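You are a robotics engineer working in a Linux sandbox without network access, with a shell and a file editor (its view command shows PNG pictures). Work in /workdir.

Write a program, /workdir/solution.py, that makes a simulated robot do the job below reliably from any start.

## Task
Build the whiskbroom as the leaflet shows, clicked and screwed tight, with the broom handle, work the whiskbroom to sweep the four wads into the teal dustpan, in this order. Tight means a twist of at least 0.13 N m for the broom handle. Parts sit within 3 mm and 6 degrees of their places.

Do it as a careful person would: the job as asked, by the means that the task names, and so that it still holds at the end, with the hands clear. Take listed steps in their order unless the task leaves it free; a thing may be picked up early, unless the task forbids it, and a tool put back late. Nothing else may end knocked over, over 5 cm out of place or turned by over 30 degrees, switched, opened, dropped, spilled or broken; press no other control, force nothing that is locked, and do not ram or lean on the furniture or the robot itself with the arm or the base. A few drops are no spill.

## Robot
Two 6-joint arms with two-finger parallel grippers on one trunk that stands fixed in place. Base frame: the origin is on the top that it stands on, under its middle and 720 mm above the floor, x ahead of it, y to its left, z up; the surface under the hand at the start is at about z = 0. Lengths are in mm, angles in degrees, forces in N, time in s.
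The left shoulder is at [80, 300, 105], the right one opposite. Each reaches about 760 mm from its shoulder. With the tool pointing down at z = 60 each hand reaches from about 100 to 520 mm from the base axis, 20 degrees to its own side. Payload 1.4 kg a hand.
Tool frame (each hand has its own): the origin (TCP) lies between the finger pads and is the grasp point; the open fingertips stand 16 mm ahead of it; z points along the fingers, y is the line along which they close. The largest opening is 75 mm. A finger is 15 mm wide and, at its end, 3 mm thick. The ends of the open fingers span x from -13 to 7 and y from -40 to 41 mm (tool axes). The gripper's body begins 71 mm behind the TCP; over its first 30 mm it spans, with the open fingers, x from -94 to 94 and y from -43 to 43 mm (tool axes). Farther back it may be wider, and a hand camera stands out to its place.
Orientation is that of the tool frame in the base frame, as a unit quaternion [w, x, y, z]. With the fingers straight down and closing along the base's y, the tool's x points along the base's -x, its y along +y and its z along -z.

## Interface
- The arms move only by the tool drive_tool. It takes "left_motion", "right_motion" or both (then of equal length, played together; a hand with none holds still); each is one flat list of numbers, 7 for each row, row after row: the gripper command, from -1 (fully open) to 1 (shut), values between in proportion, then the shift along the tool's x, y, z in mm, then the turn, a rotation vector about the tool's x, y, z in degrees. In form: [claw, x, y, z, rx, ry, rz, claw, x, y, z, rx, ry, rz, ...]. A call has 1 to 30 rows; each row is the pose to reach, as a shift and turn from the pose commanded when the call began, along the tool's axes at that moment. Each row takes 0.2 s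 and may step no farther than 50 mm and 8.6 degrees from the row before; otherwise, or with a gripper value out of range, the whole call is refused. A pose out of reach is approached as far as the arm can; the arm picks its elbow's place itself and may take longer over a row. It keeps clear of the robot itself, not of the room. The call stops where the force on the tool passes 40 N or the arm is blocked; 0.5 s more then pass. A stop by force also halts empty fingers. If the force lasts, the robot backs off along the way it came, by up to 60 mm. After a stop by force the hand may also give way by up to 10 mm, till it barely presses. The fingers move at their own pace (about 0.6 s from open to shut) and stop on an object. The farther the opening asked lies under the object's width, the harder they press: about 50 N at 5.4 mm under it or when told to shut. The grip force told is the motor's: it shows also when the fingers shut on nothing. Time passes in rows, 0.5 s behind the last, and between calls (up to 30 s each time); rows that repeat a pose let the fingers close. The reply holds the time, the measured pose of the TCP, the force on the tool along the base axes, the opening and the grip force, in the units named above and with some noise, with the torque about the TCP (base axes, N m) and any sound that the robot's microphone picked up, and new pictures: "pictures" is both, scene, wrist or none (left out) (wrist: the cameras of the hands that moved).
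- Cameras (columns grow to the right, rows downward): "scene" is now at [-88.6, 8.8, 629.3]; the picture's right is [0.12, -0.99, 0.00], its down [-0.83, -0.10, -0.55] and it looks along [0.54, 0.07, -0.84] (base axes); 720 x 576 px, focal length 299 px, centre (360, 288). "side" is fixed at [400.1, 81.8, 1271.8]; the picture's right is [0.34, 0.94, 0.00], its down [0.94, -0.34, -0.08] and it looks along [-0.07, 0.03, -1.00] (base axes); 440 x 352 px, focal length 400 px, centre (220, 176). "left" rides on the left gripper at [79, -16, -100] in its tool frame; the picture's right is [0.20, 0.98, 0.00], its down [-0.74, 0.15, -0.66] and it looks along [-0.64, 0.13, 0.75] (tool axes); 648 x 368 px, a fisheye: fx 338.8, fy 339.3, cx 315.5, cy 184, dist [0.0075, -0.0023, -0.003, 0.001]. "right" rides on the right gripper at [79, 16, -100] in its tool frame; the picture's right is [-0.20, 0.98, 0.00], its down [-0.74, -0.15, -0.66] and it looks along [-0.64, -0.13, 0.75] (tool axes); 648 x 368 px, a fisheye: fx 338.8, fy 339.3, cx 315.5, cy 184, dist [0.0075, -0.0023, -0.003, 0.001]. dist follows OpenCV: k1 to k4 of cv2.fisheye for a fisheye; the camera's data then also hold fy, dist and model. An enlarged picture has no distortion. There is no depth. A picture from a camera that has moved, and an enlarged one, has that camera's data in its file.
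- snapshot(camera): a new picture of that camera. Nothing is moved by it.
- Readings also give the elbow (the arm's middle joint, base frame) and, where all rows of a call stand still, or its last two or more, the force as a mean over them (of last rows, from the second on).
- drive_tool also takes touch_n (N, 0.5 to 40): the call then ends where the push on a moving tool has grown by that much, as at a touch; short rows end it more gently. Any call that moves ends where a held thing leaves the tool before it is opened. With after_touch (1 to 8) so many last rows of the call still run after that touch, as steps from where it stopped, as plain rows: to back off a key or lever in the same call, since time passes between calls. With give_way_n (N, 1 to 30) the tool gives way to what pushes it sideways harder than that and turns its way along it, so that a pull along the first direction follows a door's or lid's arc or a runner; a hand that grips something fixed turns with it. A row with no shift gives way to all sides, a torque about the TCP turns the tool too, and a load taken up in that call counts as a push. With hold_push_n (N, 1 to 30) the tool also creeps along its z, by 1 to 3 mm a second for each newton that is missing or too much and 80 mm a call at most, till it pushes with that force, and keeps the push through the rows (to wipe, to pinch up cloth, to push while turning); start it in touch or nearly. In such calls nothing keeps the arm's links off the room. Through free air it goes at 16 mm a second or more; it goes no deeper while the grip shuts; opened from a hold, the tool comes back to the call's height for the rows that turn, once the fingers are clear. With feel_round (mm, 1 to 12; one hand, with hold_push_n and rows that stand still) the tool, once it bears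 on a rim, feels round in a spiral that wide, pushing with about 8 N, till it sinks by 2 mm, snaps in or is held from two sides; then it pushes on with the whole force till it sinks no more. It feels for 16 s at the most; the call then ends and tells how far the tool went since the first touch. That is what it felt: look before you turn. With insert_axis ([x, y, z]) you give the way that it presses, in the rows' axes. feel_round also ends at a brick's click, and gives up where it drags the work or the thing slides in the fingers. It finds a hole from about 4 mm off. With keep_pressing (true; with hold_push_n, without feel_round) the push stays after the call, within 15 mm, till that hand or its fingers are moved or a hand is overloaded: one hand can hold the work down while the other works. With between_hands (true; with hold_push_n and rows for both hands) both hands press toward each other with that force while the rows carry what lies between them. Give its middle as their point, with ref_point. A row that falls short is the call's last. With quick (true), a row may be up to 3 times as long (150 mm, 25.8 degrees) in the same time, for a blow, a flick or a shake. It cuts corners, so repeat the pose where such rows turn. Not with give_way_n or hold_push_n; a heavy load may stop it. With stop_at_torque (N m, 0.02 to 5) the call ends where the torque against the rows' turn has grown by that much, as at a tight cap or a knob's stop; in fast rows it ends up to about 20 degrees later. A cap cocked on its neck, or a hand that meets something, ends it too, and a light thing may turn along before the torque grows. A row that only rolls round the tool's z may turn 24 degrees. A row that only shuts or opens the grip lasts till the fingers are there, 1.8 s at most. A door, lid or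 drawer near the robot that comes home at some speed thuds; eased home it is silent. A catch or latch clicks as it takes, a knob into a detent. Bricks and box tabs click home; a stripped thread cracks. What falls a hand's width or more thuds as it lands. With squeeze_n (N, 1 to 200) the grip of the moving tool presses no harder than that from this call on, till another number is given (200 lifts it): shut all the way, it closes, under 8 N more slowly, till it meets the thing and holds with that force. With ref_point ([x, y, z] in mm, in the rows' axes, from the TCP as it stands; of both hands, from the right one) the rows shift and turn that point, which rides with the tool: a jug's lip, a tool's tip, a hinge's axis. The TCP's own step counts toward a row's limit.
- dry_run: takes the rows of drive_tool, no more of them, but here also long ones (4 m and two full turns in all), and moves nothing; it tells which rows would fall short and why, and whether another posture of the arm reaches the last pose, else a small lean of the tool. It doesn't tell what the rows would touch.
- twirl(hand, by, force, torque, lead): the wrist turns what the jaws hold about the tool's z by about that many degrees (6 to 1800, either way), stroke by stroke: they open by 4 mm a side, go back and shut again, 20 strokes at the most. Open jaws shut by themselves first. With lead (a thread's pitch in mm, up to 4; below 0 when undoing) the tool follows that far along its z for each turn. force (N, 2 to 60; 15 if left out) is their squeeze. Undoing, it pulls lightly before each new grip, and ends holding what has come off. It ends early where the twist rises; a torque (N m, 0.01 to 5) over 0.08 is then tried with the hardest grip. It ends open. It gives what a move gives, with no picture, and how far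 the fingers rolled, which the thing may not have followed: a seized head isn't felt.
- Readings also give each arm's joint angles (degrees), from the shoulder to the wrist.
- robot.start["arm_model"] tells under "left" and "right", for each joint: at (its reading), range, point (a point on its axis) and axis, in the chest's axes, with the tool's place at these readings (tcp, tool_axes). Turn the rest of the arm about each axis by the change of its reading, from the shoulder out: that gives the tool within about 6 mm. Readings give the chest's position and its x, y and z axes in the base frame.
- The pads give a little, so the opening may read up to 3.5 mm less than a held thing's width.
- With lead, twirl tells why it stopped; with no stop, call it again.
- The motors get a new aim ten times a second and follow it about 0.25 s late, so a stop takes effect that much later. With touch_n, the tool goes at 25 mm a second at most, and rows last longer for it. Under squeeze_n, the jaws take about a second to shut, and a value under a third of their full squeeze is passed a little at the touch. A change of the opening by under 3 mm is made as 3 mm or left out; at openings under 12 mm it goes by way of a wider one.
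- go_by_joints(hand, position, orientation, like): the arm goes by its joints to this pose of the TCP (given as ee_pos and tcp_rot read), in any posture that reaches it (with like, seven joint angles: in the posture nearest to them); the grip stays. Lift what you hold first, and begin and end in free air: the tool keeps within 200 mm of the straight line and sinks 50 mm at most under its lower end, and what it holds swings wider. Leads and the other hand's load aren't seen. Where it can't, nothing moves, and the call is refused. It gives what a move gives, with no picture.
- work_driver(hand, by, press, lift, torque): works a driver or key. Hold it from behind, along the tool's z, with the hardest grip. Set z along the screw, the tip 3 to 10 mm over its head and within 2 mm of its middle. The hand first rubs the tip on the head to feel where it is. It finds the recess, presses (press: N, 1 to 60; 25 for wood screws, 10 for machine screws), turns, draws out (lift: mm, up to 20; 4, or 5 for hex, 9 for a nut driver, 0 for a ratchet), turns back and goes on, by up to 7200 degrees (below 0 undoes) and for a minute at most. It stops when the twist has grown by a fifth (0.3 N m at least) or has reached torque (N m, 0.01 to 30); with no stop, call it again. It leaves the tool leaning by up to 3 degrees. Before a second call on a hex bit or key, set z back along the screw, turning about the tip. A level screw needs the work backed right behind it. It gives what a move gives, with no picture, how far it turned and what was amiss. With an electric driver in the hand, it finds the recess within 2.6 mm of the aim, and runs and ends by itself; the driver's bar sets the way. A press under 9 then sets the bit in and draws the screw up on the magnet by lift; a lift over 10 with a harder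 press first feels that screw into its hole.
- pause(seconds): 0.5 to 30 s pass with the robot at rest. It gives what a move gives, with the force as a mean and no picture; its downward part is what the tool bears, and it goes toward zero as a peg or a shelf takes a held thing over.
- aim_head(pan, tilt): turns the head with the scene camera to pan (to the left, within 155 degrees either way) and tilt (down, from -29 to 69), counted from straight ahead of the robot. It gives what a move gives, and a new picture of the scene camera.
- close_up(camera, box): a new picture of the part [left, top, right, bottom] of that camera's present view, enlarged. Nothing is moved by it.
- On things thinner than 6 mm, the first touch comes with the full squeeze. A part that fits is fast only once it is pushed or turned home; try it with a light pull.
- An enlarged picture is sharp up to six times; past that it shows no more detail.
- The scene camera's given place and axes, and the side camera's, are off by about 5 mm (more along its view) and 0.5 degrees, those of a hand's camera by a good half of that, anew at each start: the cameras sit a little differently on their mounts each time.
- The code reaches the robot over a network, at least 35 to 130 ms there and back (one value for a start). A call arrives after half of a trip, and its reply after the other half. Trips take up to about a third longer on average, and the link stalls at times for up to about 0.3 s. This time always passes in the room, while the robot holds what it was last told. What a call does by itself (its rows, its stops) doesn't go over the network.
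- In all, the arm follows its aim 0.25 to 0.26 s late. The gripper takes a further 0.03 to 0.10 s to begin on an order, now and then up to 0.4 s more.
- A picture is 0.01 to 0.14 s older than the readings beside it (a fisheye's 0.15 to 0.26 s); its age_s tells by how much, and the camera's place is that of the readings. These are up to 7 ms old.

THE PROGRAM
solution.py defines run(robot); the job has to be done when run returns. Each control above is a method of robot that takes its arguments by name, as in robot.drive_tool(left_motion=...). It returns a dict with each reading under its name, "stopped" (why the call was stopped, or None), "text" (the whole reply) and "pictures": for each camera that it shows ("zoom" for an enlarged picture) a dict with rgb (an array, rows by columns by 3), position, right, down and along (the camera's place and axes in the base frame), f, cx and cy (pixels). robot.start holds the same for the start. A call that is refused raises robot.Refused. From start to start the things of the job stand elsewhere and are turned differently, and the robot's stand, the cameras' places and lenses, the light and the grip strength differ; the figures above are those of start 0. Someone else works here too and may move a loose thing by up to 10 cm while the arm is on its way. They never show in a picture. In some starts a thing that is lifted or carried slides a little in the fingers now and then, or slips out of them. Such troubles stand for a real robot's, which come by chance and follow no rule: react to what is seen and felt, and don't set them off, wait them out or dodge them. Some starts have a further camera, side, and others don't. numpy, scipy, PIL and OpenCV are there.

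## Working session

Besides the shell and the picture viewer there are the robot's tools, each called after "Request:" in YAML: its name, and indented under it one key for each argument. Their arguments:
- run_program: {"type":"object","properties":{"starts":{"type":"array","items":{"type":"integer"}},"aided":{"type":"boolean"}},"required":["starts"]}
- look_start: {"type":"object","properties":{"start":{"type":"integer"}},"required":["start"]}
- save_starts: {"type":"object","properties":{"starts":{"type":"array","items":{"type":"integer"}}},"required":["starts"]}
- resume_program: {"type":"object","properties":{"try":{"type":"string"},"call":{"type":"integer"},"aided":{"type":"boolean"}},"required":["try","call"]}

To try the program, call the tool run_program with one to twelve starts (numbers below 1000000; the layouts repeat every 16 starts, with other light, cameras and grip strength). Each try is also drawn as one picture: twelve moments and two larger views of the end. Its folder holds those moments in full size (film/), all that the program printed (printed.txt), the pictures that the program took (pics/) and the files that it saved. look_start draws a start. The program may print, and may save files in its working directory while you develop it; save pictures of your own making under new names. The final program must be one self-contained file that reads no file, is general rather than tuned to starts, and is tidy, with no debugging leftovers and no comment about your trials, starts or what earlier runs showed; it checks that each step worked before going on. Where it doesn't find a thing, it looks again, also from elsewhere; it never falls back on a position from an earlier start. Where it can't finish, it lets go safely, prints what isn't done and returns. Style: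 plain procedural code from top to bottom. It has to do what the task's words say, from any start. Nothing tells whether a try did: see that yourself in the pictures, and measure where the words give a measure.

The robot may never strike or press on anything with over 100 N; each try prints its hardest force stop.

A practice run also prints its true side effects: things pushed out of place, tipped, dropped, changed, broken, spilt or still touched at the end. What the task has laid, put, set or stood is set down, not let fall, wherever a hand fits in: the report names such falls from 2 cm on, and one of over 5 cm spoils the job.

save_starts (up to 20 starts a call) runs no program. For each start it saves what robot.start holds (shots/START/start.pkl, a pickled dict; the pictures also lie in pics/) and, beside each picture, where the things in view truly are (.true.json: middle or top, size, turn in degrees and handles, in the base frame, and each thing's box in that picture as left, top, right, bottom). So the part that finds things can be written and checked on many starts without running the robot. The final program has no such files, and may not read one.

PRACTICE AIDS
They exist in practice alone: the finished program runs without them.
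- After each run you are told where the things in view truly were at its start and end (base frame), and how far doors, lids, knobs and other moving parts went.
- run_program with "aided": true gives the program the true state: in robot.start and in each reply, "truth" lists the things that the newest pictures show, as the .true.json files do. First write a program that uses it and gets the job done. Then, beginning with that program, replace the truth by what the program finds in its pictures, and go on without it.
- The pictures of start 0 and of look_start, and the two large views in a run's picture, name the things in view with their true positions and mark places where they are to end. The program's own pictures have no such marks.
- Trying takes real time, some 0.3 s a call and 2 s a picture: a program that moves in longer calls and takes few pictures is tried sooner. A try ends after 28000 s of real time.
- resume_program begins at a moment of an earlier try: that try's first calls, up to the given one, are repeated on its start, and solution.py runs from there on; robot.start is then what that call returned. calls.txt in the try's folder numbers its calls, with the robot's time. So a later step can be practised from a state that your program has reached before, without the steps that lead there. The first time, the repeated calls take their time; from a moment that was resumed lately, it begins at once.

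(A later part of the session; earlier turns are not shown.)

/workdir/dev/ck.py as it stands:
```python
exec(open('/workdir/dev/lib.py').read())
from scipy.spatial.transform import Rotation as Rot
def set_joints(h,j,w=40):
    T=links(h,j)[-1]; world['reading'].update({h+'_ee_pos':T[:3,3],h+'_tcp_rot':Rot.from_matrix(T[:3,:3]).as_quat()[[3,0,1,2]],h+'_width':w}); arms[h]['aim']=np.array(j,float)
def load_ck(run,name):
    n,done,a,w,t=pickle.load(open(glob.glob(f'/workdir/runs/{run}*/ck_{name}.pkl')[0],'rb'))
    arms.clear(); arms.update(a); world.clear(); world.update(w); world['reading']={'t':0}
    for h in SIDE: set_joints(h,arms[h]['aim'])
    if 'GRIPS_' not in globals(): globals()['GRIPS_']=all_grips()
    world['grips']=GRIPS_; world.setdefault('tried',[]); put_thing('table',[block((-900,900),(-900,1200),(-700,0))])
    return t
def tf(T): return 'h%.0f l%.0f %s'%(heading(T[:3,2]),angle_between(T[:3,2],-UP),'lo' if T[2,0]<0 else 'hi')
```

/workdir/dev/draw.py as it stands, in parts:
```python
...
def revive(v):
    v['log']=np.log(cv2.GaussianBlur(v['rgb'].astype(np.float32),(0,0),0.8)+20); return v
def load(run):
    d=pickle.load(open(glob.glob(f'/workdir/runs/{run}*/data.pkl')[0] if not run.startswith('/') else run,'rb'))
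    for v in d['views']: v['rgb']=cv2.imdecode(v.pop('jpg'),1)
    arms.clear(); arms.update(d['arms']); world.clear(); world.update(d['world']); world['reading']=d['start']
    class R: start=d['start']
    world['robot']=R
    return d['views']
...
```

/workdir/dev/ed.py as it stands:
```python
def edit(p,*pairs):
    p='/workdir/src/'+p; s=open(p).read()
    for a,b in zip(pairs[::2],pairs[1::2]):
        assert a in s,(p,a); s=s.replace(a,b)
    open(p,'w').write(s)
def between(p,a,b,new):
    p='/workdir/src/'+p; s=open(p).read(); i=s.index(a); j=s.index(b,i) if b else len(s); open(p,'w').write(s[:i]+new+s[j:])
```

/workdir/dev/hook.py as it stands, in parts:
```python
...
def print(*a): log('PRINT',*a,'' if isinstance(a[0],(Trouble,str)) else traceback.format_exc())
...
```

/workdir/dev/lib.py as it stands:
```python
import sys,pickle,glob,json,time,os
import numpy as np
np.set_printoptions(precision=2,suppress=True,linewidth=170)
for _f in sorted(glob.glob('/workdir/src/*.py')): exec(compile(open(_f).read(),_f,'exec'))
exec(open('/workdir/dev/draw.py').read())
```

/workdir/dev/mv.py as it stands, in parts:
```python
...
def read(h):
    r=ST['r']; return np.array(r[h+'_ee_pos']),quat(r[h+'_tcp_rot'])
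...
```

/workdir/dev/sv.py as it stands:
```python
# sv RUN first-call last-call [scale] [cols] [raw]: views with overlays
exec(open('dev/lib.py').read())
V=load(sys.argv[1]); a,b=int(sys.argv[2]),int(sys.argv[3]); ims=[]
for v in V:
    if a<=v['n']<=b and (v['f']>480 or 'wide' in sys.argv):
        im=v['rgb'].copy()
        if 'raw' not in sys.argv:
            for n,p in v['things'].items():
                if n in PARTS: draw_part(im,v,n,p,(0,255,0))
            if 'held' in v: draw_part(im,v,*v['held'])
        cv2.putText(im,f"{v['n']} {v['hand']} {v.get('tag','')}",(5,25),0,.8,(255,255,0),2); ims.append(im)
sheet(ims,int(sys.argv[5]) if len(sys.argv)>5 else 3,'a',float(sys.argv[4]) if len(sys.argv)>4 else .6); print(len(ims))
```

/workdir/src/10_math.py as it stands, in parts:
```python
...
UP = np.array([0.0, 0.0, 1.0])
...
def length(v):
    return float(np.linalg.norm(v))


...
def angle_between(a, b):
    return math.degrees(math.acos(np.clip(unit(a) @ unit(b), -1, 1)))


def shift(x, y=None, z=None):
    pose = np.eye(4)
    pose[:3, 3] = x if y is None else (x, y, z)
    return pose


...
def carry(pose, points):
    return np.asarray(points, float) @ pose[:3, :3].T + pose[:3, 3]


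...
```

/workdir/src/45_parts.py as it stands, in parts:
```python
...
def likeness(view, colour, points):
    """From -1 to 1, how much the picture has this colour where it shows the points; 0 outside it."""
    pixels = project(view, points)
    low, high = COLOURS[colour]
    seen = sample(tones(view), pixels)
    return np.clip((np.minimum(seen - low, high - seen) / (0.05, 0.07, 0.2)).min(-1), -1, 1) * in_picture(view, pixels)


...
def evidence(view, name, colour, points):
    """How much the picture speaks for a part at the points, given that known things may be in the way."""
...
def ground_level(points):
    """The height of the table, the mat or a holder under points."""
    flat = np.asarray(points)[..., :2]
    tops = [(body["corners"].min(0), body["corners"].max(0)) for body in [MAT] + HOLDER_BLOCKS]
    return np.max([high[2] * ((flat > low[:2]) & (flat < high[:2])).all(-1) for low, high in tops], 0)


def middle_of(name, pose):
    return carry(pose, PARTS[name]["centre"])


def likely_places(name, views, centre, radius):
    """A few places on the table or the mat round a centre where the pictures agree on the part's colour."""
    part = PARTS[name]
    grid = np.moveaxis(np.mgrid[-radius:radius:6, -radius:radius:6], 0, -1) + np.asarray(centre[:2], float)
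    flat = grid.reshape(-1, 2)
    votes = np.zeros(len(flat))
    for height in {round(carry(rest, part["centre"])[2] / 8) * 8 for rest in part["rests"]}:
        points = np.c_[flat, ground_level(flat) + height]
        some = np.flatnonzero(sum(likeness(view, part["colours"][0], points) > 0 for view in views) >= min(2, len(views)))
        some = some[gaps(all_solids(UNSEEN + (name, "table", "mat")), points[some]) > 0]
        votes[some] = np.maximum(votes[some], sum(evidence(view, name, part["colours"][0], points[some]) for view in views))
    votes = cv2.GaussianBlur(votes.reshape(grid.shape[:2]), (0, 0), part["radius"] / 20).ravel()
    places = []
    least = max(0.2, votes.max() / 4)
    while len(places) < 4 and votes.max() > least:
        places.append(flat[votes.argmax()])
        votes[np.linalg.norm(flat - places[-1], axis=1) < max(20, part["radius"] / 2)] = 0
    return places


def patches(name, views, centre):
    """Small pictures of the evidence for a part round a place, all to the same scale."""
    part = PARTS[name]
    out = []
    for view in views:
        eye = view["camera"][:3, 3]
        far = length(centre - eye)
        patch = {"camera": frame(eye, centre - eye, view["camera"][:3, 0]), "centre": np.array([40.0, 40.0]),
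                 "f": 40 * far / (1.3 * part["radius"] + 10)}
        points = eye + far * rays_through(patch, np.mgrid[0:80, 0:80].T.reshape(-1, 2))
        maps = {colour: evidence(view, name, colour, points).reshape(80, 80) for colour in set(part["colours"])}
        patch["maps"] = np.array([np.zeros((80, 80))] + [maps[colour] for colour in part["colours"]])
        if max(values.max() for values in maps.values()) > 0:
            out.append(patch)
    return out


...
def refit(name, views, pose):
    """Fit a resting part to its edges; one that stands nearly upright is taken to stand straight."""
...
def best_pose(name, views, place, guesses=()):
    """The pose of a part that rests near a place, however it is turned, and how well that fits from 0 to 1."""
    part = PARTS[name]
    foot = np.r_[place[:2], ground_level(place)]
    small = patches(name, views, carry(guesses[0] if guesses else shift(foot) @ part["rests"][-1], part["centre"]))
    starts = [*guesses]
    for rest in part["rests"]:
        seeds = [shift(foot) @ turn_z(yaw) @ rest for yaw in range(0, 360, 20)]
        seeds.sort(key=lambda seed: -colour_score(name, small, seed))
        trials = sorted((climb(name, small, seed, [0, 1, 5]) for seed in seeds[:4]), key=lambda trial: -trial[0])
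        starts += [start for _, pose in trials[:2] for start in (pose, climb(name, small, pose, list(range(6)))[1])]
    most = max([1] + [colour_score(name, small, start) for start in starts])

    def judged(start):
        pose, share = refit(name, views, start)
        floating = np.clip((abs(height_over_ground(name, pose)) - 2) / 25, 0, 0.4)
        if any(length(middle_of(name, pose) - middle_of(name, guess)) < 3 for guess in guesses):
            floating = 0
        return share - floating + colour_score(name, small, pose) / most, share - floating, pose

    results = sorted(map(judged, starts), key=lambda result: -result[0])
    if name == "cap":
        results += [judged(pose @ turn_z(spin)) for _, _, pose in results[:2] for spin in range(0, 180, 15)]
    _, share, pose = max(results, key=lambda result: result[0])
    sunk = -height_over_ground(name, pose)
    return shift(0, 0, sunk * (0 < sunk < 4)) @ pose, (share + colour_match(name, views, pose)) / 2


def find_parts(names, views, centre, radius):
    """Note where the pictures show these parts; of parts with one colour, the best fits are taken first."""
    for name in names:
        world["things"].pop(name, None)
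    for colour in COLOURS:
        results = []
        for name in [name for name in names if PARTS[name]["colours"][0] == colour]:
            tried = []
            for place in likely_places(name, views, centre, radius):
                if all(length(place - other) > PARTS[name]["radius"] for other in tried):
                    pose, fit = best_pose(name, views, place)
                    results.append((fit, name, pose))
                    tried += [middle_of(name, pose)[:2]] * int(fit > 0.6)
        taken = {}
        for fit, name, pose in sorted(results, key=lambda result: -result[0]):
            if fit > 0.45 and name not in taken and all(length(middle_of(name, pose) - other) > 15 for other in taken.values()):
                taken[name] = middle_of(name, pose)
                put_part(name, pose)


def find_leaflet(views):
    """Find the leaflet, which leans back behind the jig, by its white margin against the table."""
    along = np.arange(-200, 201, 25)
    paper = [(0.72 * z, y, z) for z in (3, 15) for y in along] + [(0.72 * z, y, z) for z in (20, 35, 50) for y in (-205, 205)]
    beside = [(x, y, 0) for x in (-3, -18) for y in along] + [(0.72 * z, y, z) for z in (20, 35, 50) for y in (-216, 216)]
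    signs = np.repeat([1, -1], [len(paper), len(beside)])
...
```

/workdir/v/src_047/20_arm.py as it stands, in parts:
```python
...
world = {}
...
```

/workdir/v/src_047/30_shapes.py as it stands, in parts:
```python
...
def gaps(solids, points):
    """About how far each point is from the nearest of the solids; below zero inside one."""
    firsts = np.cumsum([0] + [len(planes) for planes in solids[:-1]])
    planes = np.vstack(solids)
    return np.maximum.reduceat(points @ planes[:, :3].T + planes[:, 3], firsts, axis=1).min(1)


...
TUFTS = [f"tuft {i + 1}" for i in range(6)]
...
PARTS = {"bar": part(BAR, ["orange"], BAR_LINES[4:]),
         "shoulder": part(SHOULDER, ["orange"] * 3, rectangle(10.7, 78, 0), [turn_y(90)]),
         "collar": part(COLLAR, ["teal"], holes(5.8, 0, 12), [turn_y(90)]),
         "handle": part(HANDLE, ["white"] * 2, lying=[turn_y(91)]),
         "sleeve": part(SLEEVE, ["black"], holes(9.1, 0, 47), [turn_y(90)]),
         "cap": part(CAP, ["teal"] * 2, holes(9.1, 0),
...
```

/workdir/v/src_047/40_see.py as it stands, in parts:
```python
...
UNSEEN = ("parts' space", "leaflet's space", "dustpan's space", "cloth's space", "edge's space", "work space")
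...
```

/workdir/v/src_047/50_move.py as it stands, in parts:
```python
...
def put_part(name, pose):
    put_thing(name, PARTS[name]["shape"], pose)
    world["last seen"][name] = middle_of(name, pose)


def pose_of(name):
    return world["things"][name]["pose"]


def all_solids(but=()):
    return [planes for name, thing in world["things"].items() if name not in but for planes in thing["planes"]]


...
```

```bash
cd /workdir && python dev/sv.py 053_start263 679 767 0.42 5 && cp v/a.png v/b263.png && python dev/sv.py 053_start257 462 490 0.42 5 && cp v/a.png v/b257.png; python dev/sv.py 053_start259 634 662 0.42 5 raw && cp v/a.png v/b259.png;  python dev/sv.py 053_start266 740 806 0.42 5 && cp v/a.png v/b266.png; grep -n -A12 'take right handle' runs/053_start263/log.txt | grep best_pose | cut -c1-150; sed -n '/^\[678/,/^\[767/p' runs/053_start263/log.txt | grep best_pose | cut -c1-150; sed -n '/CHECKPOINT collar/,/DROP handle/p' runs/053_start257/log.txt | cut -c1-150
```

```text
14
7
1
18
130-[419 t=773 cpu=123] best_pose handle (array([160.9, -76.7,  11.5]), 'tilt', 91, 'yaw', 54, np.float64(0.23))
131-[419 t=773 cpu=124] best_pose handle (array([ 84.1, -74.3,  82.2]), 'tilt', 59, 'yaw', 11, np.float64(0.12))
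132-[419 t=773 cpu=125] best_pose handle (array([  46.9, -154.9,   70.5]), 'tilt', 75, 'yaw', 10, np.float64(0.07))
133-[419 t=773 cpu=126] best_pose handle (array([ 44. , -20.4, 124. ]), 'tilt', 86, 'yaw', 20, np.float64(0.08))
134-[431 t=790 cpu=130] best_pose handle (array([ 112.3, -199.1,   96.7]), 'tilt', 93, 'yaw', 2, np.float64(0.09))
135-[431 t=790 cpu=131] best_pose handle (array([ 132.3, -100.5,   71.4]), 'tilt', 84, 'yaw', 25, np.float64(0.08))
136-[431 t=790 cpu=132] best_pose handle (array([  99. , -172. ,  108.7]), 'tilt', 93, 'yaw', -157, np.float64(0.07))
194-[689 t=1304 cpu=277] best_pose handle (array([-126. ,  -41.4,    9.5]), 'tilt', 0, 'yaw', 39, np.float64(0.59))
195-[693 t=1313 cpu=281] best_pose handle (array([-63.3, -12.5,  54.5]), 'tilt', 43, 'yaw', -35, np.float64(0.09))
210-[742 t=1420 cpu=307] best_pose handle (array([-22.3, 205.7,  20.8]), 'tilt', 91, 'yaw', 78, np.float64(-0.2))
214-[758 t=1450 cpu=318] best_pose handle (array([-123.9,  -39.6,    9.4]), 'tilt', 0, 'yaw', 75, np.float64(0.67))
217-[767 t=1468 cpu=325] best_pose handle (array([ 13. , -33.3, -22.4]), 'tilt', 167, 'yaw', 18, np.float64(0.12))
[689 t=1304 cpu=277] best_pose handle (array([-126. ,  -41.4,    9.5]), 'tilt', 0, 'yaw', 39, np.float64(0.59))
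[693 t=1313 cpu=281] best_pose handle (array([-63.3, -12.5,  54.5]), 'tilt', 43, 'yaw', -35, np.float64(0.09))
[708 t=1345 cpu=291] best_pose handle (array([-147.8,  -25.8,   20.1]), 'tilt', 90, 'yaw', -50, np.float64(0.41))
[708 t=1345 cpu=292] best_pose handle (array([-153.1,  -29.9,   19.9]), 'tilt', 90, 'yaw', -53, np.float64(0.53))
[708 t=1345 cpu=293] best_pose handle (array([-196.5,  -87.2,  -58.4]), 'tilt', 35, 'yaw', 67, np.float64(0.02))
[716 t=1364 cpu=299] best_pose handle (array([-152.7,  -29.9,   19.9]), 'tilt', 90, 'yaw', -51, np.float64(0.71))
[742 t=1420 cpu=307] best_pose handle (array([-22.3, 205.7,  20.8]), 'tilt', 91, 'yaw', 78, np.float64(-0.2))
[758 t=1450 cpu=318] best_pose handle (array([-123.9,  -39.6,    9.4]), 'tilt', 0, 'yaw', 75, np.float64(0.67))
[767 t=1468 cpu=325] best_pose handle (array([ 13. , -33.3, -22.4]), 'tilt', 167, 'yaw', 18, np.float64(0.12))
[451 t=844 cpu=137] CHECKPOINT collar 410 MB 12:23
[452 t=848 cpu=138] plan_move right handle ('h30 l48 lo', np.int64(21), array([  0.,  -0., 168.]), np.True_)
[452 t=848 cpu=138] plan_move right handle ('h30 l48 lo', np.int64(21), array([  0.,  -0., 168.]), np.True_)
[461 t=870 cpu=140] settle 3 [-0.5  0.  -0.2] [ 0.  -0.1  0.1]
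[462 t=871 cpu=140] take right handle [0.0, 19.5]
[464 t=875 cpu=141] DROP handle [ -82. -179.  131.]
```

View /workdir/v/b263.png

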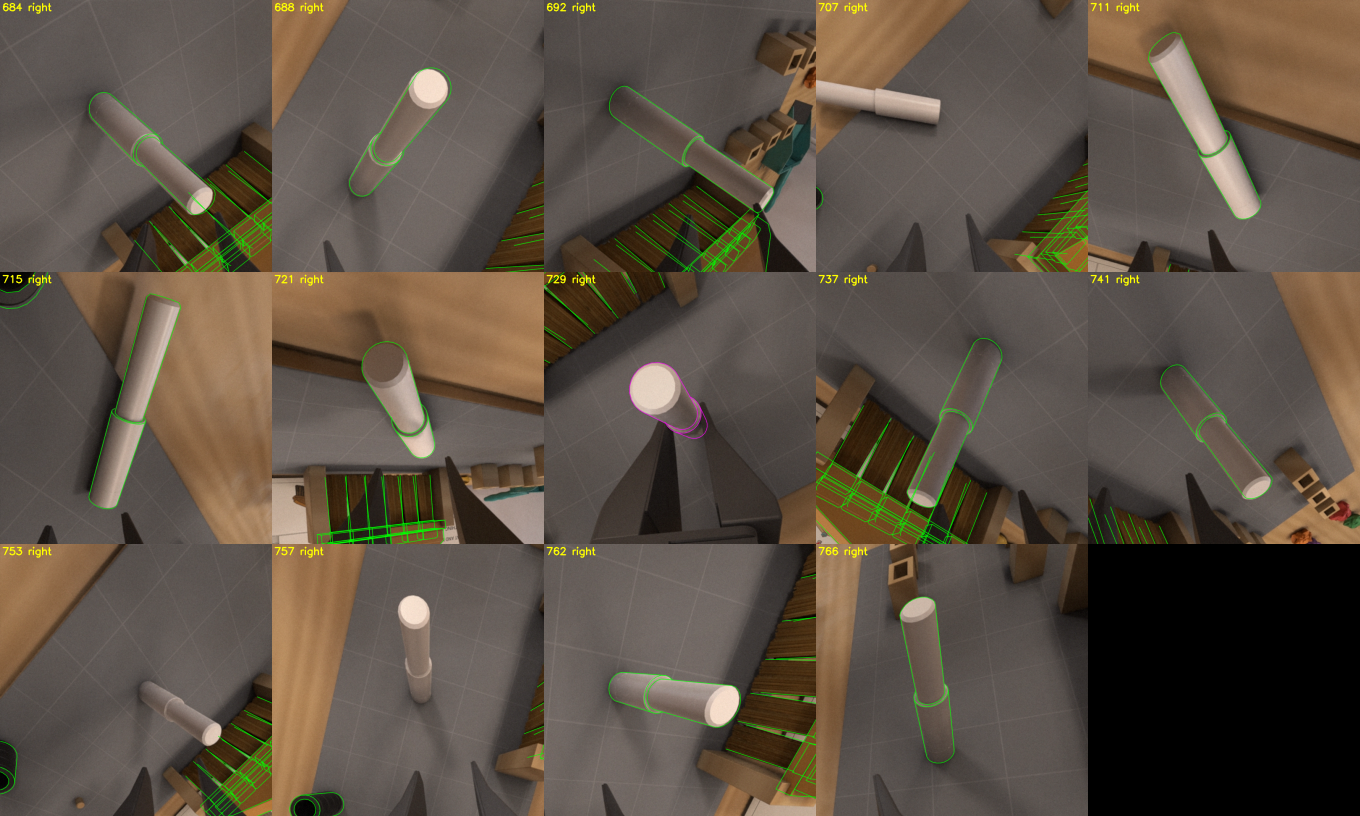

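View /workdir/v/b257.png

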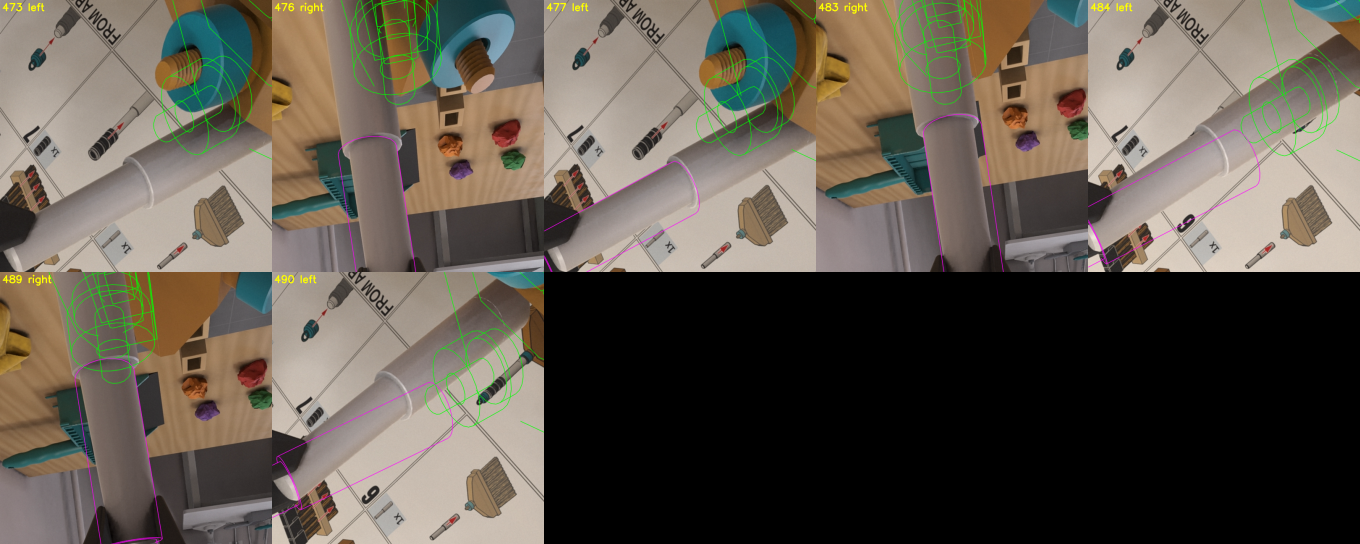

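View /workdir/v/b266.png

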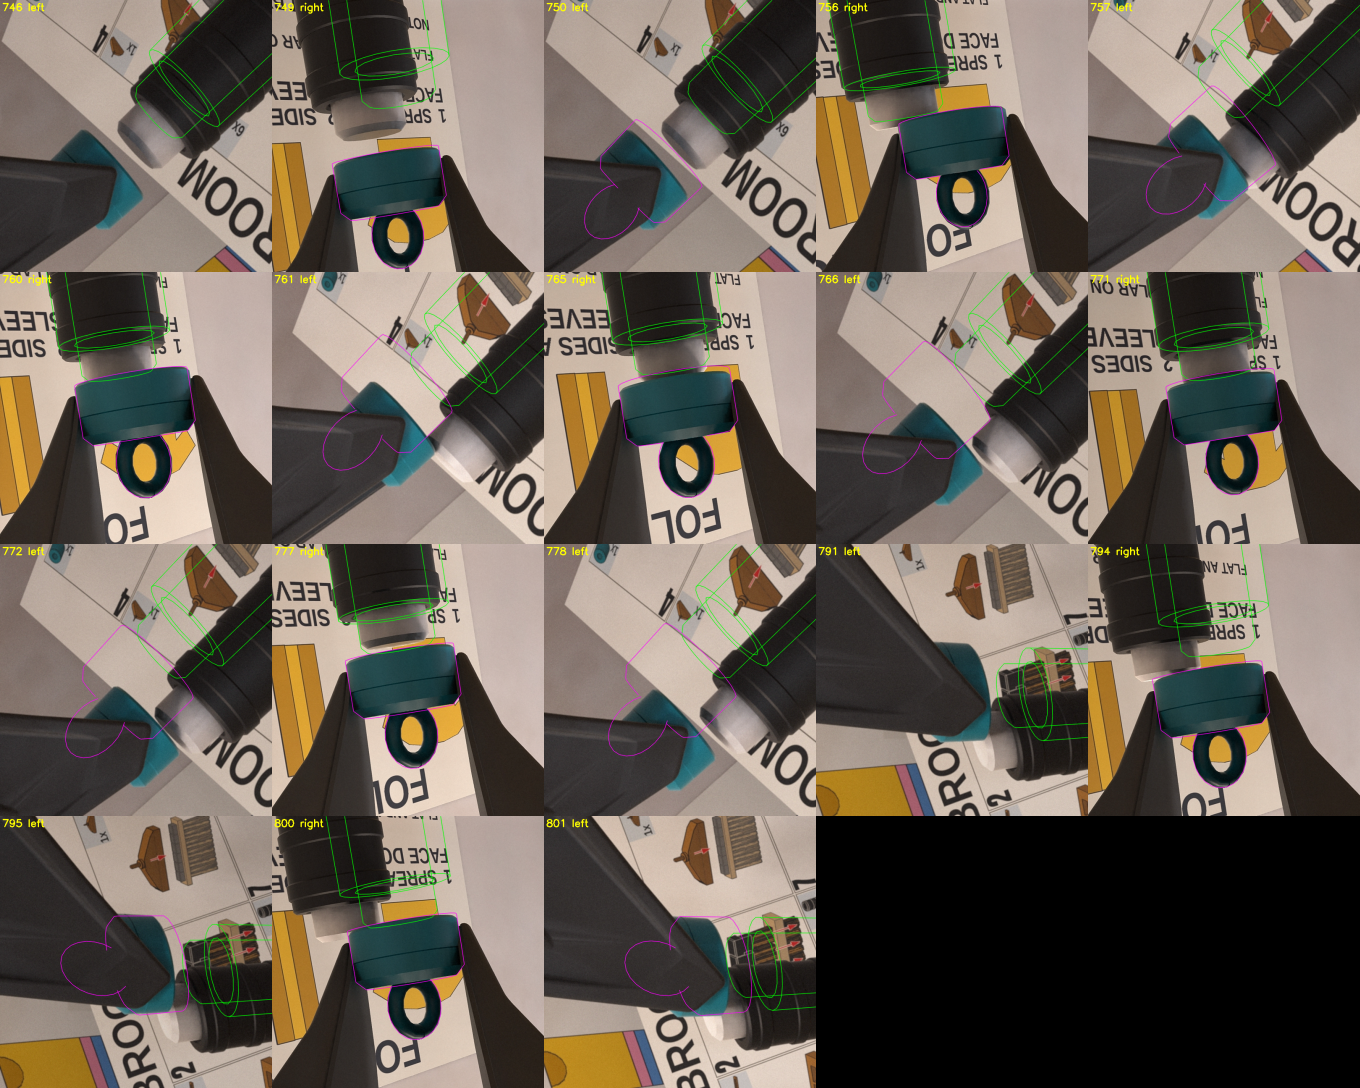

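```bash
cd /workdir; cat dev/w9.py; cat dev/lib.py | head -50; grep -n 'UNSEEN =' -A3 src/*.py; grep -n 'gripped' src/20_arm.py src/50_move.py src/80_sweep.py; grep -n 'def clearance_test' -A32 src/50_move.py; grep -n 'def all_solids' -A4 src/*.py; grep -n 'find_parts\|best_pose' src/*.py
```

```text
# replay of lying tufts under colour variants: w9 variant
exec(open('dev/ck.py').read())
VAR=sys.argv[1]
if 'b' in VAR: COLOURS['brown']=((0.15,0.44,-1.8),(0.6,1.1,0.9))
if 's' in VAR:
    COLOURS['slate']=((-0.14,-0.14,-3),(0.18,0.18,-0.18))
    for n in TUFTS: PARTS[n]['colours']=['brown','slate','slate']
if 'c' in VAR:
    COLOURS['slate']=((-0.14,-0.14,-3),(0.18,0.18,-0.3))
    for n in TUFTS: PARTS[n]['colours']=['brown','slate','slate']
def scene(v,but):
    for n in list(world['things']):
        if n in PARTS: del world['things'][n]
    for n,p in v['things'].items():
        if n in PARTS and n!=but: put_part(n,p)
CASES={'051_start282':[('tuft 1',69,334),('tuft 2',447,469),('tuft 1',352,372)],'051_start283':[('tuft 1',73,172),('tuft 3',423,444),('tuft 2',288,309)],'051_start262':[('tuft 1',71,92),('tuft 1',136,162),('tuft 2',222,244)],'051_start275':[('tuft 1',70,90),('tuft 2',240,263)],'049_start282':[('tuft 2',113,260)]}
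tot=[]
for run,cases in CASES.items():
    V=load(run); 
    for name,a,b in cases:
        true=next(v['things'][name] for v in V if v['n']>b and name in v['things']) if run[:3]=='051' else frame((14.6,18,16),unit([44.5,46,-5.5]),UP)
        mid=middle_of(name,true)
        seen=[v for v in V if a<=v['n']<=b and v['f']>480 and in_picture(v,project(v,mid),30)]
        groups=[[]]
        for v in seen:
            if groups[-1] and (v['n']-groups[-1][-1]['n']>6 or len(groups[-1])==3): groups.append([])
            groups[-1].append(v)
        out=[]; [revive(v) for g in groups for v in g]
        for g in [g for g in groups if len(g)>1][:5]:
            scene(g[0],name); res=[(best_pose(name,g,pl)[::-1]) for pl in likely_places(name,g,mid,60)[:2]]
            if not res: out.append('none'); tot.append((0,0)); continue
            f,p=max(res,key=lambda r:r[0]); ok=length(middle_of(name,p)-mid)<5 and angle_between(p[:3,2],true[:3,2])<8
            spin=min(angle_between(p[:3,0],true[:3,0]),angle_between(-p[:3,0],true[:3,0]))
            out.append('%.2f%s(%.0f)'%(f,'' if ok else '!',spin)); tot.append((f,ok))
        print(VAR,run[-3:],name,*out,flush=True)
        for v in seen: v.pop('tones',None)
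tot=np.array(tot); print(VAR,'mean %.2f'%tot[:,0].mean(),'ok',tot[:,1].sum(),'ok&>.5',((tot[:,0]>.5)*tot[:,1]).sum(),'of',len(tot))
import sys,pickle,glob,json,time,os
import numpy as np
np.set_printoptions(precision=2,suppress=True,linewidth=170)
for _f in sorted(glob.glob('/workdir/src/*.py')): exec(compile(open(_f).read(),_f,'exec'))
exec(open('/workdir/dev/draw.py').read())
src/40_see.py:4:UNSEEN = ("parts' space", "leaflet's space", "dustpan's space", "cloth's space", "edge's space", "work space")
src/40_see.py-5-
src/40_see.py-6-
src/40_see.py-7-def call(control, **arguments):
60:def clearance_test(hand, but=(), width=None):
61-    """A function that tells how far the arm stays from everything at given joint angles.
62-
63-    The robot keeps the arm off itself by the joints' readings, so those count as well as the true angles.
64-    """
65-    solids = all_solids(but)
66-    width = opening(hand) if width is None else width
67-    other = robot_balls(OTHER[hand], read_joints(OTHER[hand]), opening(OTHER[hand]))
68-    other = np.vstack([other[other[:, 3] > 0], other[other[:, 3] == 0][::12] + (0, 0, 0, 8)])
69-    foot, arm_count = 10, sum(len(group) for _, group in LINK_BALLS)
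70-
71-    def gap_between(a, b):
72-        return (cdist(a[:, :3], b[:, :3]) - a[:, 3:] - b[:, 3]).min()
73-
74-    def gap_to_itself(own):
75-        camera = own[arm_count:arm_count + 1]
76-        return min(gap_between(camera, own[:foot]), gap_between(own[arm_count + 1:], own[:foot]) - 10,
77-                   gap_between(camera, own[foot:arm_count]) + 15)
78-
79-    def clearance(joints):
80-        own = robot_balls(hand, joints, width)
81-        folded = gap_to_itself(own)
82-        if folded < 50:
83-            as_read = robot_balls(hand, joints - arms[hand]["calibration"][OFFSET], width)
84-            folded = min(folded, gap_to_itself(as_read) - 2)
85-        return min((gaps(solids, own[foot:, :3]) - own[foot:, 3]).min(), gap_between(own, other) - 36,
86-                   wrist_reach(joints) - 55, folded)
87-
88-    return clearance
89-
90-
91-# ---------------------------------------------------------------- moving
92-
src/50_move.py:18:def all_solids(but=()):
src/50_move.py-19-    return [planes for name, thing in world["things"].items() if name not in but for planes in thing["planes"]]
src/50_move.py-20-
src/50_move.py-21-
src/50_move.py-22-def skin(shape, spacing):
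src/45_parts.py:224:def best_pose(name, views, place, guesses=()):
src/45_parts.py:252:def find_parts(names, views, centre, radius):
src/45_parts.py:262:                    pose, fit = best_pose(name, views, place)
src/60_start.py:98:    find_parts(LOOSE, wide, PARTS_MIDDLE, 260)
src/70_fetch.py:34:            pose, fit = best_pose(name, views, middle, [world["things"].pop(name)["pose"]])
src/70_fetch.py:66:            find_parts([name], views, centre, radius)
src/80_sweep.py:37:    find_parts(["dustpan"], views, SWEEPING_PLACE + (60, 0, 0), 280)
```

```bash
cd /workdir && grep -n 'def load' -A22 dev/draw.py; grep -n 'def revive' -A10 dev/draw.py; sed -n 1,40p src/40_see.py; sed -n 1,58p src/50_move.py; grep -n 'def go_to_look' -A62 src/50_move.py
```

```text
31:def load(run):
32-    d=pickle.load(open(glob.glob(f'/workdir/runs/{run}*/data.pkl')[0] if not run.startswith('/') else run,'rb'))
33-    for v in d['views']: v['rgb']=cv2.imdecode(v.pop('jpg'),1)
34-    arms.clear(); arms.update(d['arms']); world.clear(); world.update(d['world']); world['reading']=d['start']
35-    class R: start=d['start']
36-    world['robot']=R
37-    return d['views']
38-def draw_part(im,view,name,pose,col=(255,0,255)):
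39-    L=visible_lines(name,pose,view['camera'][:3,3])[0]; own=placed_planes(PARTS[name]['shape'],pose)
40-    return draw_lines(im,view,L[~hidden(own,view['camera'][:3,3],L.mean(1))],col)
41-def around(view,im,p,r,size=216):
42-    c=project(view,np.asarray(p,float)); h=r*view['f']/length(p-view['camera'][:3,3])
43-    s=size/2/h; return cv2.warpAffine(im,np.array([[s,0,size/2-s*c[0]],[0,s,size/2-s*c[1]]]),(size,size),flags=cv2.INTER_AREA)
29:def revive(v):
30-    v['log']=np.log(cv2.GaussianBlur(v['rgb'].astype(np.float32),(0,0),0.8)+20); return v
31-def load(run):
32-    d=pickle.load(open(glob.glob(f'/workdir/runs/{run}*/data.pkl')[0] if not run.startswith('/') else run,'rb'))
33-    for v in d['views']: v['rgb']=cv2.imdecode(v.pop('jpg'),1)
34-    arms.clear(); arms.update(d['arms']); world.clear(); world.update(d['world']); world['reading']=d['start']
35-    class R: start=d['start']
36-    world['robot']=R
37-    return d['views']
38-def draw_part(im,view,name,pose,col=(255,0,255)):
39-    L=visible_lines(name,pose,view['camera'][:3,3])[0]; own=placed_planes(PARTS[name]['shape'],pose)
# ---------------------------------------------------------------- pictures

# Spaces that the arms keep out of until they have been looked at.
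UNSEEN = ("parts' space", "leaflet's space", "dustpan's space", "cloth's space", "edge's space", "work space")


def call(control, **arguments):
    """Use one of the robot's controls and keep its readings."""
    try:
        reply = getattr(world["robot"], control)(**arguments)
    except world["robot"].Refused as refusal:
        raise Trouble(f"the robot refused: {refusal}") from None
    if "left_ee_pos" in reply:
        world["reading"] = reply
    world["heard"] += str(reply.get("heard", ""))
    return reply


def hand_solids(hand):
    """The solids of an arm with its gripper and of what it holds, by name."""
    poses = true_links(hand, read_joints(hand))
    solids = {hand: placed_planes(gripper_shape(opening(hand)), tool_now(hand))
              + placed_planes([UPPER_ARM], poses[1]) + placed_planes([FOREARM], poses[2]) + placed_planes([WRIST], poses[3])}
    if "held" in arms[hand]:
        name, in_tool = arms[hand]["held"]
        solids[name] = placed_planes(PARTS[name]["shape"], tool_now(hand) @ in_tool)
    return solids


def take_picture(hand, target=None, radius=0.0):
    """An enlarged picture by a hand's camera of a ball round the target, or a wide one."""
    arm = arms[hand]
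    state = arm_state(hand)
    tool = tool_in_state(hand, state, arm["calibration"])
    camera = tool @ camera_mount(hand, arm["calibration"])
    window = [60, 0, 570, 200]
    if target is not None:
        focal, centre, (height, width) = arm["lens"]
        seen = carry(inverse(camera), target)
        off_axis = math.atan2(length(seen[:2]), seen[2])
# ---------------------------------------------------------------- keeping clear


def put_thing(name, shape, pose=np.eye(4)):
    """Note where a thing stands, so that the arms keep clear of it."""
    world["things"][name] = {"shape": shape, "pose": pose, "planes": placed_planes(shape, pose)}


def put_part(name, pose):
    put_thing(name, PARTS[name]["shape"], pose)
    world["last seen"][name] = middle_of(name, pose)


def pose_of(name):
    return world["things"][name]["pose"]


def all_solids(but=()):
    return [planes for name, thing in world["things"].items() if name not in but for planes in thing["planes"]]


def skin(shape, spacing):
    """Points along all edges of a shape and across its faces."""
    points = []
    for body in shape:
        corners = body["corners"]
        for a, b, c in corners[ConvexHull(corners).simplices]:
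            n = int(max(length(b - a), length(c - a), length(c - b)) / spacing * 1.5) + 1
            points += [a + ((b - a) * i + (c - a) * j) / n for i in range(n + 1) for j in range(n + 1 - i)]
    points = np.array(points)
    return np.vstack([body["corners"] for body in shape]
                     + [points[np.unique(np.floor(points / spacing), axis=0, return_index=True)[1]]])


def balls(points, radius):
    return np.c_[points, np.full(len(points), radius)]


FINGER_SKIN = skin(finger_shape(0, 1), 9)
HAND_BALLS = np.vstack([balls([(x, y, -77) for x in (-79, -55, -30, -8) for y in (-32, -11, 11, 32)], 14),
                        balls([(-72, 0, -95)], 22), balls([(-44, 0, z) for z in (-105, -125, -145, -170)], 32)])
LINK_BALLS = ((0, balls([(0, 0, z) for z in (-80, -40, 0)], 55)),
              (1, balls([(0, 0, z) for z in range(0, 265, 44)], 48)),
              (2, np.vstack([balls([(-60, 0, z) for z in range(35, 246, 35)], 45), balls([(-35, 0, -5)], 70)])),
              (3, np.vstack([balls([(0, 0, 37), (-58, 0, 48)], 40), balls([(-62, 0, 74)], 44)])))


def robot_balls(hand, joints, width):
    """Balls that fill the arm, the gripper and what it holds; those of the arm's foot come first."""
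    arm = arms[hand]
    poses = true_links(hand, joints)
    finger = FINGER_SKIN + (0, width / 2, 0)
    camera = carry(arm["mount"], (0, 0, -10))
    on_tool = np.vstack([balls([camera], 21), balls(np.linspace(camera, (-44, 0, -113), 7)[1:5], 11), HAND_BALLS,
                         balls(finger, 0), balls(finger * (1, -1, 1), 0), arm["load"]])
    return np.vstack([np.c_[carry(poses[link], group[:, :3]), group[:, 3]]
                      for link, group in LINK_BALLS + ((6, on_tool),)])

304:def go_to_look(hand, target, radius, distance, toward=None, slack=25.0, but=(), apart=(), sights=()):
305-    """Bring the hand's camera to a clear view of a ball round the target.
306-
307-    toward is the wanted direction of the view, apart lists directions to keep away from,
308-    and sights are points that matter more than the rest.
309-    """
310-    arm = arms[hand]
311-    target = np.asarray(target, float)
312-    mount = camera_mount(hand, arm["calibration"])
313-    clearance = clearance_test(hand)
314-    screens = all_solids(UNSEEN + tuple(but)) + sum(hand_solids(OTHER[hand]).values(), [])
315-    here = read_joints(hand)
316-    chance = np.random.default_rng(len(arm["fixes"]))
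317-    probes = target + np.vstack([circle(0.7 * radius, 0, 12), circle(0.35 * radius, 0, 6), (0, 0, 0)])
318-    probes = np.vstack([probes, *list(sights) * 3])
319-    sideways = max(0.05, 0.7 - radius / distance)
320-    options = []
321-    for attempt in range(2500):
322-        if len(options) >= 30 or (attempt > 1000 and options):
323-            break
324-        wanted = -UP if toward is None else unit(toward)
325-        direction = unit(wanted + chance.normal(size=3) * np.radians(slack) * 0.6 * (1 + attempt / 1500))
326-        far = distance * chance.uniform(0.9, 1.2 + attempt / 2500)
327-        in_camera = unit([chance.uniform(-sideways, sideways), chance.uniform(-0.5, -0.2), 1])
328-        camera = frame(target - far * direction, direction, chance.normal(size=3)) @ inverse(frame((0, 0, 0), in_camera, (1, 0, 0)))
329-        joints = joints_for(hand, camera @ inverse(mount), spare=3)
330-        if joints is None or any(angle_between(direction, other) < 30 for other in apart):
331-            continue
332-        if clearance(joints) < world["margin"] + 3:
333-            continue
334-        fingers = placed_planes(gripper_shape(opening(hand)), camera @ inverse(mount))
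335-        covered = hidden(screens + fingers, camera[:3, 3], probes).mean()
336-        options.append((angle_between(direction, wanted) / slack + 3 * far / distance + 8 * covered
337-                        + np.abs(joints - here).max() / 90, attempt, joints))
338-    for _, _, joints in sorted(options)[:4]:
339-        if find_path(hand, joints, world["margin"]) is not None:
340-            travel(hand, joints)
341-            return rest(hand)
342-    raise NoView(f"the {hand} camera found no place to look from")
343-
344-
345-def rest(hand):
346-    """Wait until the arm has stopped swinging."""
347-    for _ in range(3):
348-        before = read_pose(hand)
349-        call("pause", seconds=0.5)
350-        if length(change_between(before, read_pose(hand)) * (1, 1, 1, 3, 3, 3)) < 0.8:
351-            break
352-
353-
```

```bash
cd /workdir && cat dev/w2.py | head -60; cat dev/s4.py | head -30; cat dev/ed.py
```

```text
# coverage of dropped parts: w2 kind seed0 seed1
exec(open('dev/s6.py').read().split("\nif __name__")[0])
def dropped(seed,kind):
    r=np.random.default_rng(seed); run=RUNS[seed%len(RUNS)]
    name=TUFTS[r.integers(6)] if kind=='tuft' else kind
    stage(run,name); put_thing("furniture", [block((-900, -175), (-900, 60), (0, 900))], pose_of('room')); world['in holder'].discard(name)
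    world['built']=['bar']+ORDER[:ORDER.index(name)]
    others=all_solids((name,'table','mat',"cloth's space","dustpan's space")); pts=skin(PARTS[name]['shape'],6); rests=PARTS[name]['rests']
    while True:
        x,y=r.uniform(-190,90),(r.uniform(-110,310) if kind=='tuft' else r.uniform(-250,110))
        p=shift(x,y,0)@turn_z(r.uniform(0,360))@rests[r.integers(kind in('tuft','handle'),len(rests))]
        p=shift(0,0,-height_over_ground(name,p))@p
        if middle_of(name,p)[2]<38+20*(kind=='shoulder') and gaps(others,carry(p,pts)).min()>1 and gaps(world['things']["cloth's space"]['planes'],carry(p,pts)).min()>-10: break
    put_part(name,p)
    zone='behind' if x>15 and abs(y)<120 else 'far side' if x>15 else 'holders' if y>120 else 'jig' if x>-50 and abs(y)<120 else 'open'
    return name,zone,run
if __name__=='__main__':
  out=[]
  for seed in range(int(sys.argv[2]),int(sys.argv[3])):
    name,zone,run=dropped(seed,sys.argv[1]); t=time.time()
    c=effort('left',name,seat_station(name)); c=c if c<1000 else effort('right',name,seat_station(name))
    print(seed,run,name.replace(' ',''),zone.replace(' ',''),int(c<1000),middle_of(name,pose_of(name)).round(),'%.0fs'%(time.time()-t),flush=True)
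# why no plan: s4 RUN ck name
exec(open('dev/ck.py').read())
def terms(hand,joints,but,width):
    own=robot_balls(hand,joints,width); other=robot_balls(OTHER[hand],read_joints(OTHER[hand]),40); other=np.vstack([other[other[:,3]>0],other[other[:,3]==0][::12]+(0,0,0,8)])
    foot,ac=10,sum(len(g) for _,g in LINK_BALLS); gb=lambda a,b:(cdist(a[:,:3],b[:,:3])-a[:,3:]-b[:,3]).min(); free,cam=own[foot:],own[ac:ac+1]
    T={n:(gaps(t['planes'],free[:,:3])-free[:,3]).min() for n,t in world['things'].items() if n not in but}
    T.update(arms=gb(own,other)-36,wrist=wrist_reach(joints)-55,camfoot=gb(cam,own[:foot]),handfoot=gb(own[ac+1:],own[:foot])-10,camarm=gb(cam,own[foot:ac])+15)
    k=min(T,key=T.get); return k,round(T[k])
if __name__=='__main__':
  load_ck(sys.argv[1],sys.argv[2]); name=sys.argv[3]
  for h in SIDE: set_joints(h,PARKED[h],40)
  ways=world['grips'][name]; print(pose_of(name).round(2))
  for hand in SIDE:
    here=lifting_station(name); goal=seat_station(name)
    for label,place in(('here',here),('goal',goal)):
        A=hopeful_costs(hand,name,place); out=[]
        for k in np.argsort(A,axis=None)[:int(sys.argv[4])]:
            t,g=np.unravel_index(k,A.shape)
            if np.isinf(A[t,g]): break
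            tool=place['pose']@ways['twins'][t]@ways['tools'][g]; w=ways['widths'][g]
            js=[joints_for(hand,p) for p in [tool,backed(tool)]+[m@tool for m in place['moves']]]
            out.append('%s w%.0f %.1f %s'%(tf(tool),w,A[t,g],[None if j is None else terms(hand,j,(name,'table','mat'),w+15) for j in js]))
        print(hand,label,np.isfinite(A).sum()); print('\n'.join(out))
def edit(p,*pairs):
    p='/workdir/src/'+p; s=open(p).read()
    for a,b in zip(pairs[::2],pairs[1::2]):
        assert a in s,(p,a); s=s.replace(a,b)
    open(p,'w').write(s)
def between(p,a,b,new):
    p='/workdir/src/'+p; s=open(p).read(); i=s.index(a); j=s.index(b,i) if b else len(s); open(p,'w').write(s[:i]+new+s[j:])
```

```bash
cd /workdir && rm -rf v/src_053 && cp -r src v/src_053 && cat > /tmp/e1.py <<'EOF'
exec(open('/workdir/dev/ed.py').read())
between('45_parts.py','def likely_places(','def patches(','''def likely_places(name, views, centre, radius, on_end=False):
    """A few places round a centre where the pictures agree on the part's colour; one that stands on end is told by its top."""
    part = PARTS[name]
    grid = np.moveaxis(np.mgrid[-radius:radius:6, -radius:radius:6], 0, -1) + np.asarray(centre[:2], float)
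    flat = grid.reshape(-1, 2)
    votes = np.zeros(len(flat))
    colour, blur, heights = part["colours"][0], part["radius"] / 20, {round(carry(rest, part["centre"])[2] / 8) * 8 for rest in part["rests"]}
    if on_end:
        colour, blur, heights = part["colours"][-1], 1, [2 * part["centre"][2] - 2]
    for height in heights:
        points = np.c_[flat, ground_level(flat) + height]
        some = np.flatnonzero(sum(likeness(view, colour, points) > 0 for view in views) >= min(2, len(views)))
        some = some[gaps(all_solids(UNSEEN + (name, "table", "mat")), points[some]) > 0]
        votes[some] = np.maximum(votes[some], sum(evidence(view, name, colour, points[some]) for view in views))
    votes = cv2.GaussianBlur(votes.reshape(grid.shape[:2]), (0, 0), blur).ravel()
    places = []
    least = max(0.2, votes.max() / 4)
    while len(places) < 4 - 2 * on_end and votes.max() > least:
        places.append(flat[votes.argmax()])
        votes[np.linalg.norm(flat - places[-1], axis=1) < max(20, part["radius"] / 2)] = 0
    return places


''')
edit('45_parts.py','''    """The pose of a part that rests near a place, however it is turned, and how well that fits from 0 to 1."""
    part = PARTS[name]
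''','''    """The pose of a part that rests near a place, however it is turned, and how well that fits from 0 to 1.

    An upright handle is judged by its edges alone, as its shaded sides are as grey as the mat.
    """
    part = PARTS[name]
    if name == "handle" and guesses and guesses[0][2, 2] > 0.99:
        pose, share = refit(name, views, refit(name, views, guesses[0])[0])
        if share > 0.55:
            return pose, share
''','''                    tried += [middle_of(name, pose)[:2]] * int(fit > 0.6)
        taken = {}
        for fit, name, pose in sorted(results, key=lambda result: -result[0]):
            if fit > 0.45 and name not in taken and all(length(middle_of(name, pose) - other) > 15 for other in taken.values()):
                taken[name] = middle_of(name, pose)
                put_part(name, pose)
''','''                    tried += [middle_of(name, pose)[:2]] * int(fit > 0.6)
            if name in TUFTS + ["handle"] and not tried:
                for place in likely_places(name, views, centre, radius, on_end=True):
                    pose, fit = best_pose(name, views, place, [shift(*place, ground_level(place))])
                    results.append((fit, name, pose))
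        taken = {}
        for fit, name, pose in sorted(results, key=lambda result: -result[0]):
            middle = middle_of(name, pose)
            in_leaflet = "leaflet" in world["things"] and gaps(world["things"]["leaflet"]["planes"], middle[None])[0] < -3
            if fit > 0.45 and not in_leaflet and name not in taken and all(length(middle - other) > 15 for other in taken.values()):
                taken[name] = middle
                put_part(name, pose)
''')
EOF
python /tmp/e1.py && cat > dev/w11.py <<'EOF'
# replay of searches: w11 RUN name call0 call1
exec(open('dev/ck.py').read())
def scene(v,but):
    for n in list(world['things']):
        if n in PARTS: del world['things'][n]
    for n,p in v['things'].items():
        if n in PARTS and n!=but: put_part(n,p)
_bp=best_pose
def best_pose(name,views,place,guesses=()):
    p,f=_bp(name,views,place,guesses); print('     ','end' if guesses else '   ',np.round(place),middle_of(name,p).round(),'tilt %.0f fit %.2f'%(angle_between(p[:3,2],UP),f)); return p,f
run,name,a,b=sys.argv[1],sys.argv[2],int(sys.argv[3]),int(sys.argv[4]); centre=np.array(eval(sys.argv[5])); radius=int(sys.argv[6])
V=load(run); seen=[revive(v) for v in V if a<=v['n']<=b]
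# one view a call pair: the first picture is the study, the second the wide one
G=[]
for v in seen:
    if not G or v['n']-G[-1]['n']>1: G.append(v)
print(run,[(v['n'],round(v['f'])) for v in G]); scene(G[0],name); t=time.time(); find_parts([name],G,centre,radius)
print('  ->',middle_of(name,pose_of(name)).round() if name in world['things'] else None,'%.0fs'%(time.time()-t))
EOF
nproc; (python dev/w11.py 053_start269 'tuft 5' 226 240 '(14,135)' 140 > /tmp/o1 2>&1 & python dev/w11.py 053_start269 'tuft 5' 241 252 '(14,135)' 250 > /tmp/o2 2>&1 & wait); (python dev/w11.py 053_start267 'tuft 5' 242 256 '(15,128)' 140 > /tmp/o3 2>&1 & python dev/w11.py 053_start259 handle 637 650 '(-29,-112)' 140 > /tmp/o4 2>&1 & wait); (python dev/w11.py 053_start263 handle 743 758 '(-125,-40)' 140 > /tmp/o5 2>&1 & python dev/w11.py 053_start259 handle 651 661 '(-29,-112)' 250 > /tmp/o6 2>&1 & wait); cat /tmp/o[1-6]
```

```text
2
053_start269 [(230, 513), (234, 496), (239, 546)]
          [132. 205.] [ 83. 208.  91.] tilt 77 fit 0.09
          [150. 187.] [128. 191.  44.] tilt 48 fit 0.23
          [114. 223.] [117. 239.   8.] tilt 88 fit 0.26
          [150. 223.] [120. 239.   8.] tilt 88 fit 0.25
      end [  0. 127.] [ 13. 135.  58.] tilt 0 fit 0.62
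  -> [ 13. 135.  58.] 10s
053_start269 [(243, 343), (247, 336), (251, 371)]
          [196. 125.] [182. 153.  92.] tilt 51 fit 0.07
          [172. 137.] [184. 155.  76.] tilt 62 fit 0.06
          [226. 119.] [205. 173.   8.] tilt 88 fit 0.20
          [244. 101.] [221. 114.  37.] tilt 52 fit 0.21
      end [  4. 131.] [ 13. 135.  58.] tilt 0 fit 0.53
      end [ 40. 329.] [-11. 319.  50.] tilt 10 fit 0.08
  -> [ 13. 135.  58.] 12s
053_start267 [(246, 494), (250, 529), (254, 512)]
          [115. 186.] [109. 217.  24.] tilt 97 fit 0.26
          [151. 144.] [181. 117.  13.] tilt 81 fit 0.33
          [133. 168.] [117. 183.  50.] tilt 20 fit 0.31
          [139. 198.] [121. 180.  51.] tilt 32 fit 0.28
      end [  7. 126.] [18. 92. 23.] tilt 91 fit 0.24
      end [-23.  72.] [10. 12. 21.] tilt 90 fit 0.23
  -> None 9s
053_start259 [(640, 477), (644, 500), (648, 477)]
          [  71. -108.] [  96. -131.   12.] tilt 92 fit 0.31
          [  71. -138.] [  96. -134.   13.] tilt 95 fit 0.32
          [ 71. -78.] [  98. -118.   12.] tilt 93 fit 0.31
          [  65. -168.] [  96. -150.   11.] tilt 92 fit 0.32
      end [ -25. -120.] [ -26. -118.   67.] tilt 0 fit 0.49
      end [ 35. -78.] [  97. -120.   11.] tilt 92 fit 0.32
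  -> [ -26. -118.   67.] 6s
053_start263 [(748, 479), (753, 493), (757, 510)]
          [-121.  -36.] [-124.  -40.   67.] tilt 0 fit 0.67
  -> [-124.  -40.   67.] 2s
053_start259 [(652, 370), (656, 330), (660, 384)]
          [  93. -110.] [ 102. -142.   15.] tilt 88 fit 0.56
          [105.   4.] [101.  -4.  58.] tilt 0 fit 0.24
          [ 99. -80.] [ 117. -115.   11.] tilt 91 fit 0.24
          [  87. -140.] [ 101. -140.   13.] tilt 91 fit 0.47
      end [  93. -116.] [ 100. -145.   12.] tilt 89 fit 0.49
      end [117. -50.] [ 82. -93. 130.] tilt 58 fit 0.09
  -> None 6s
```

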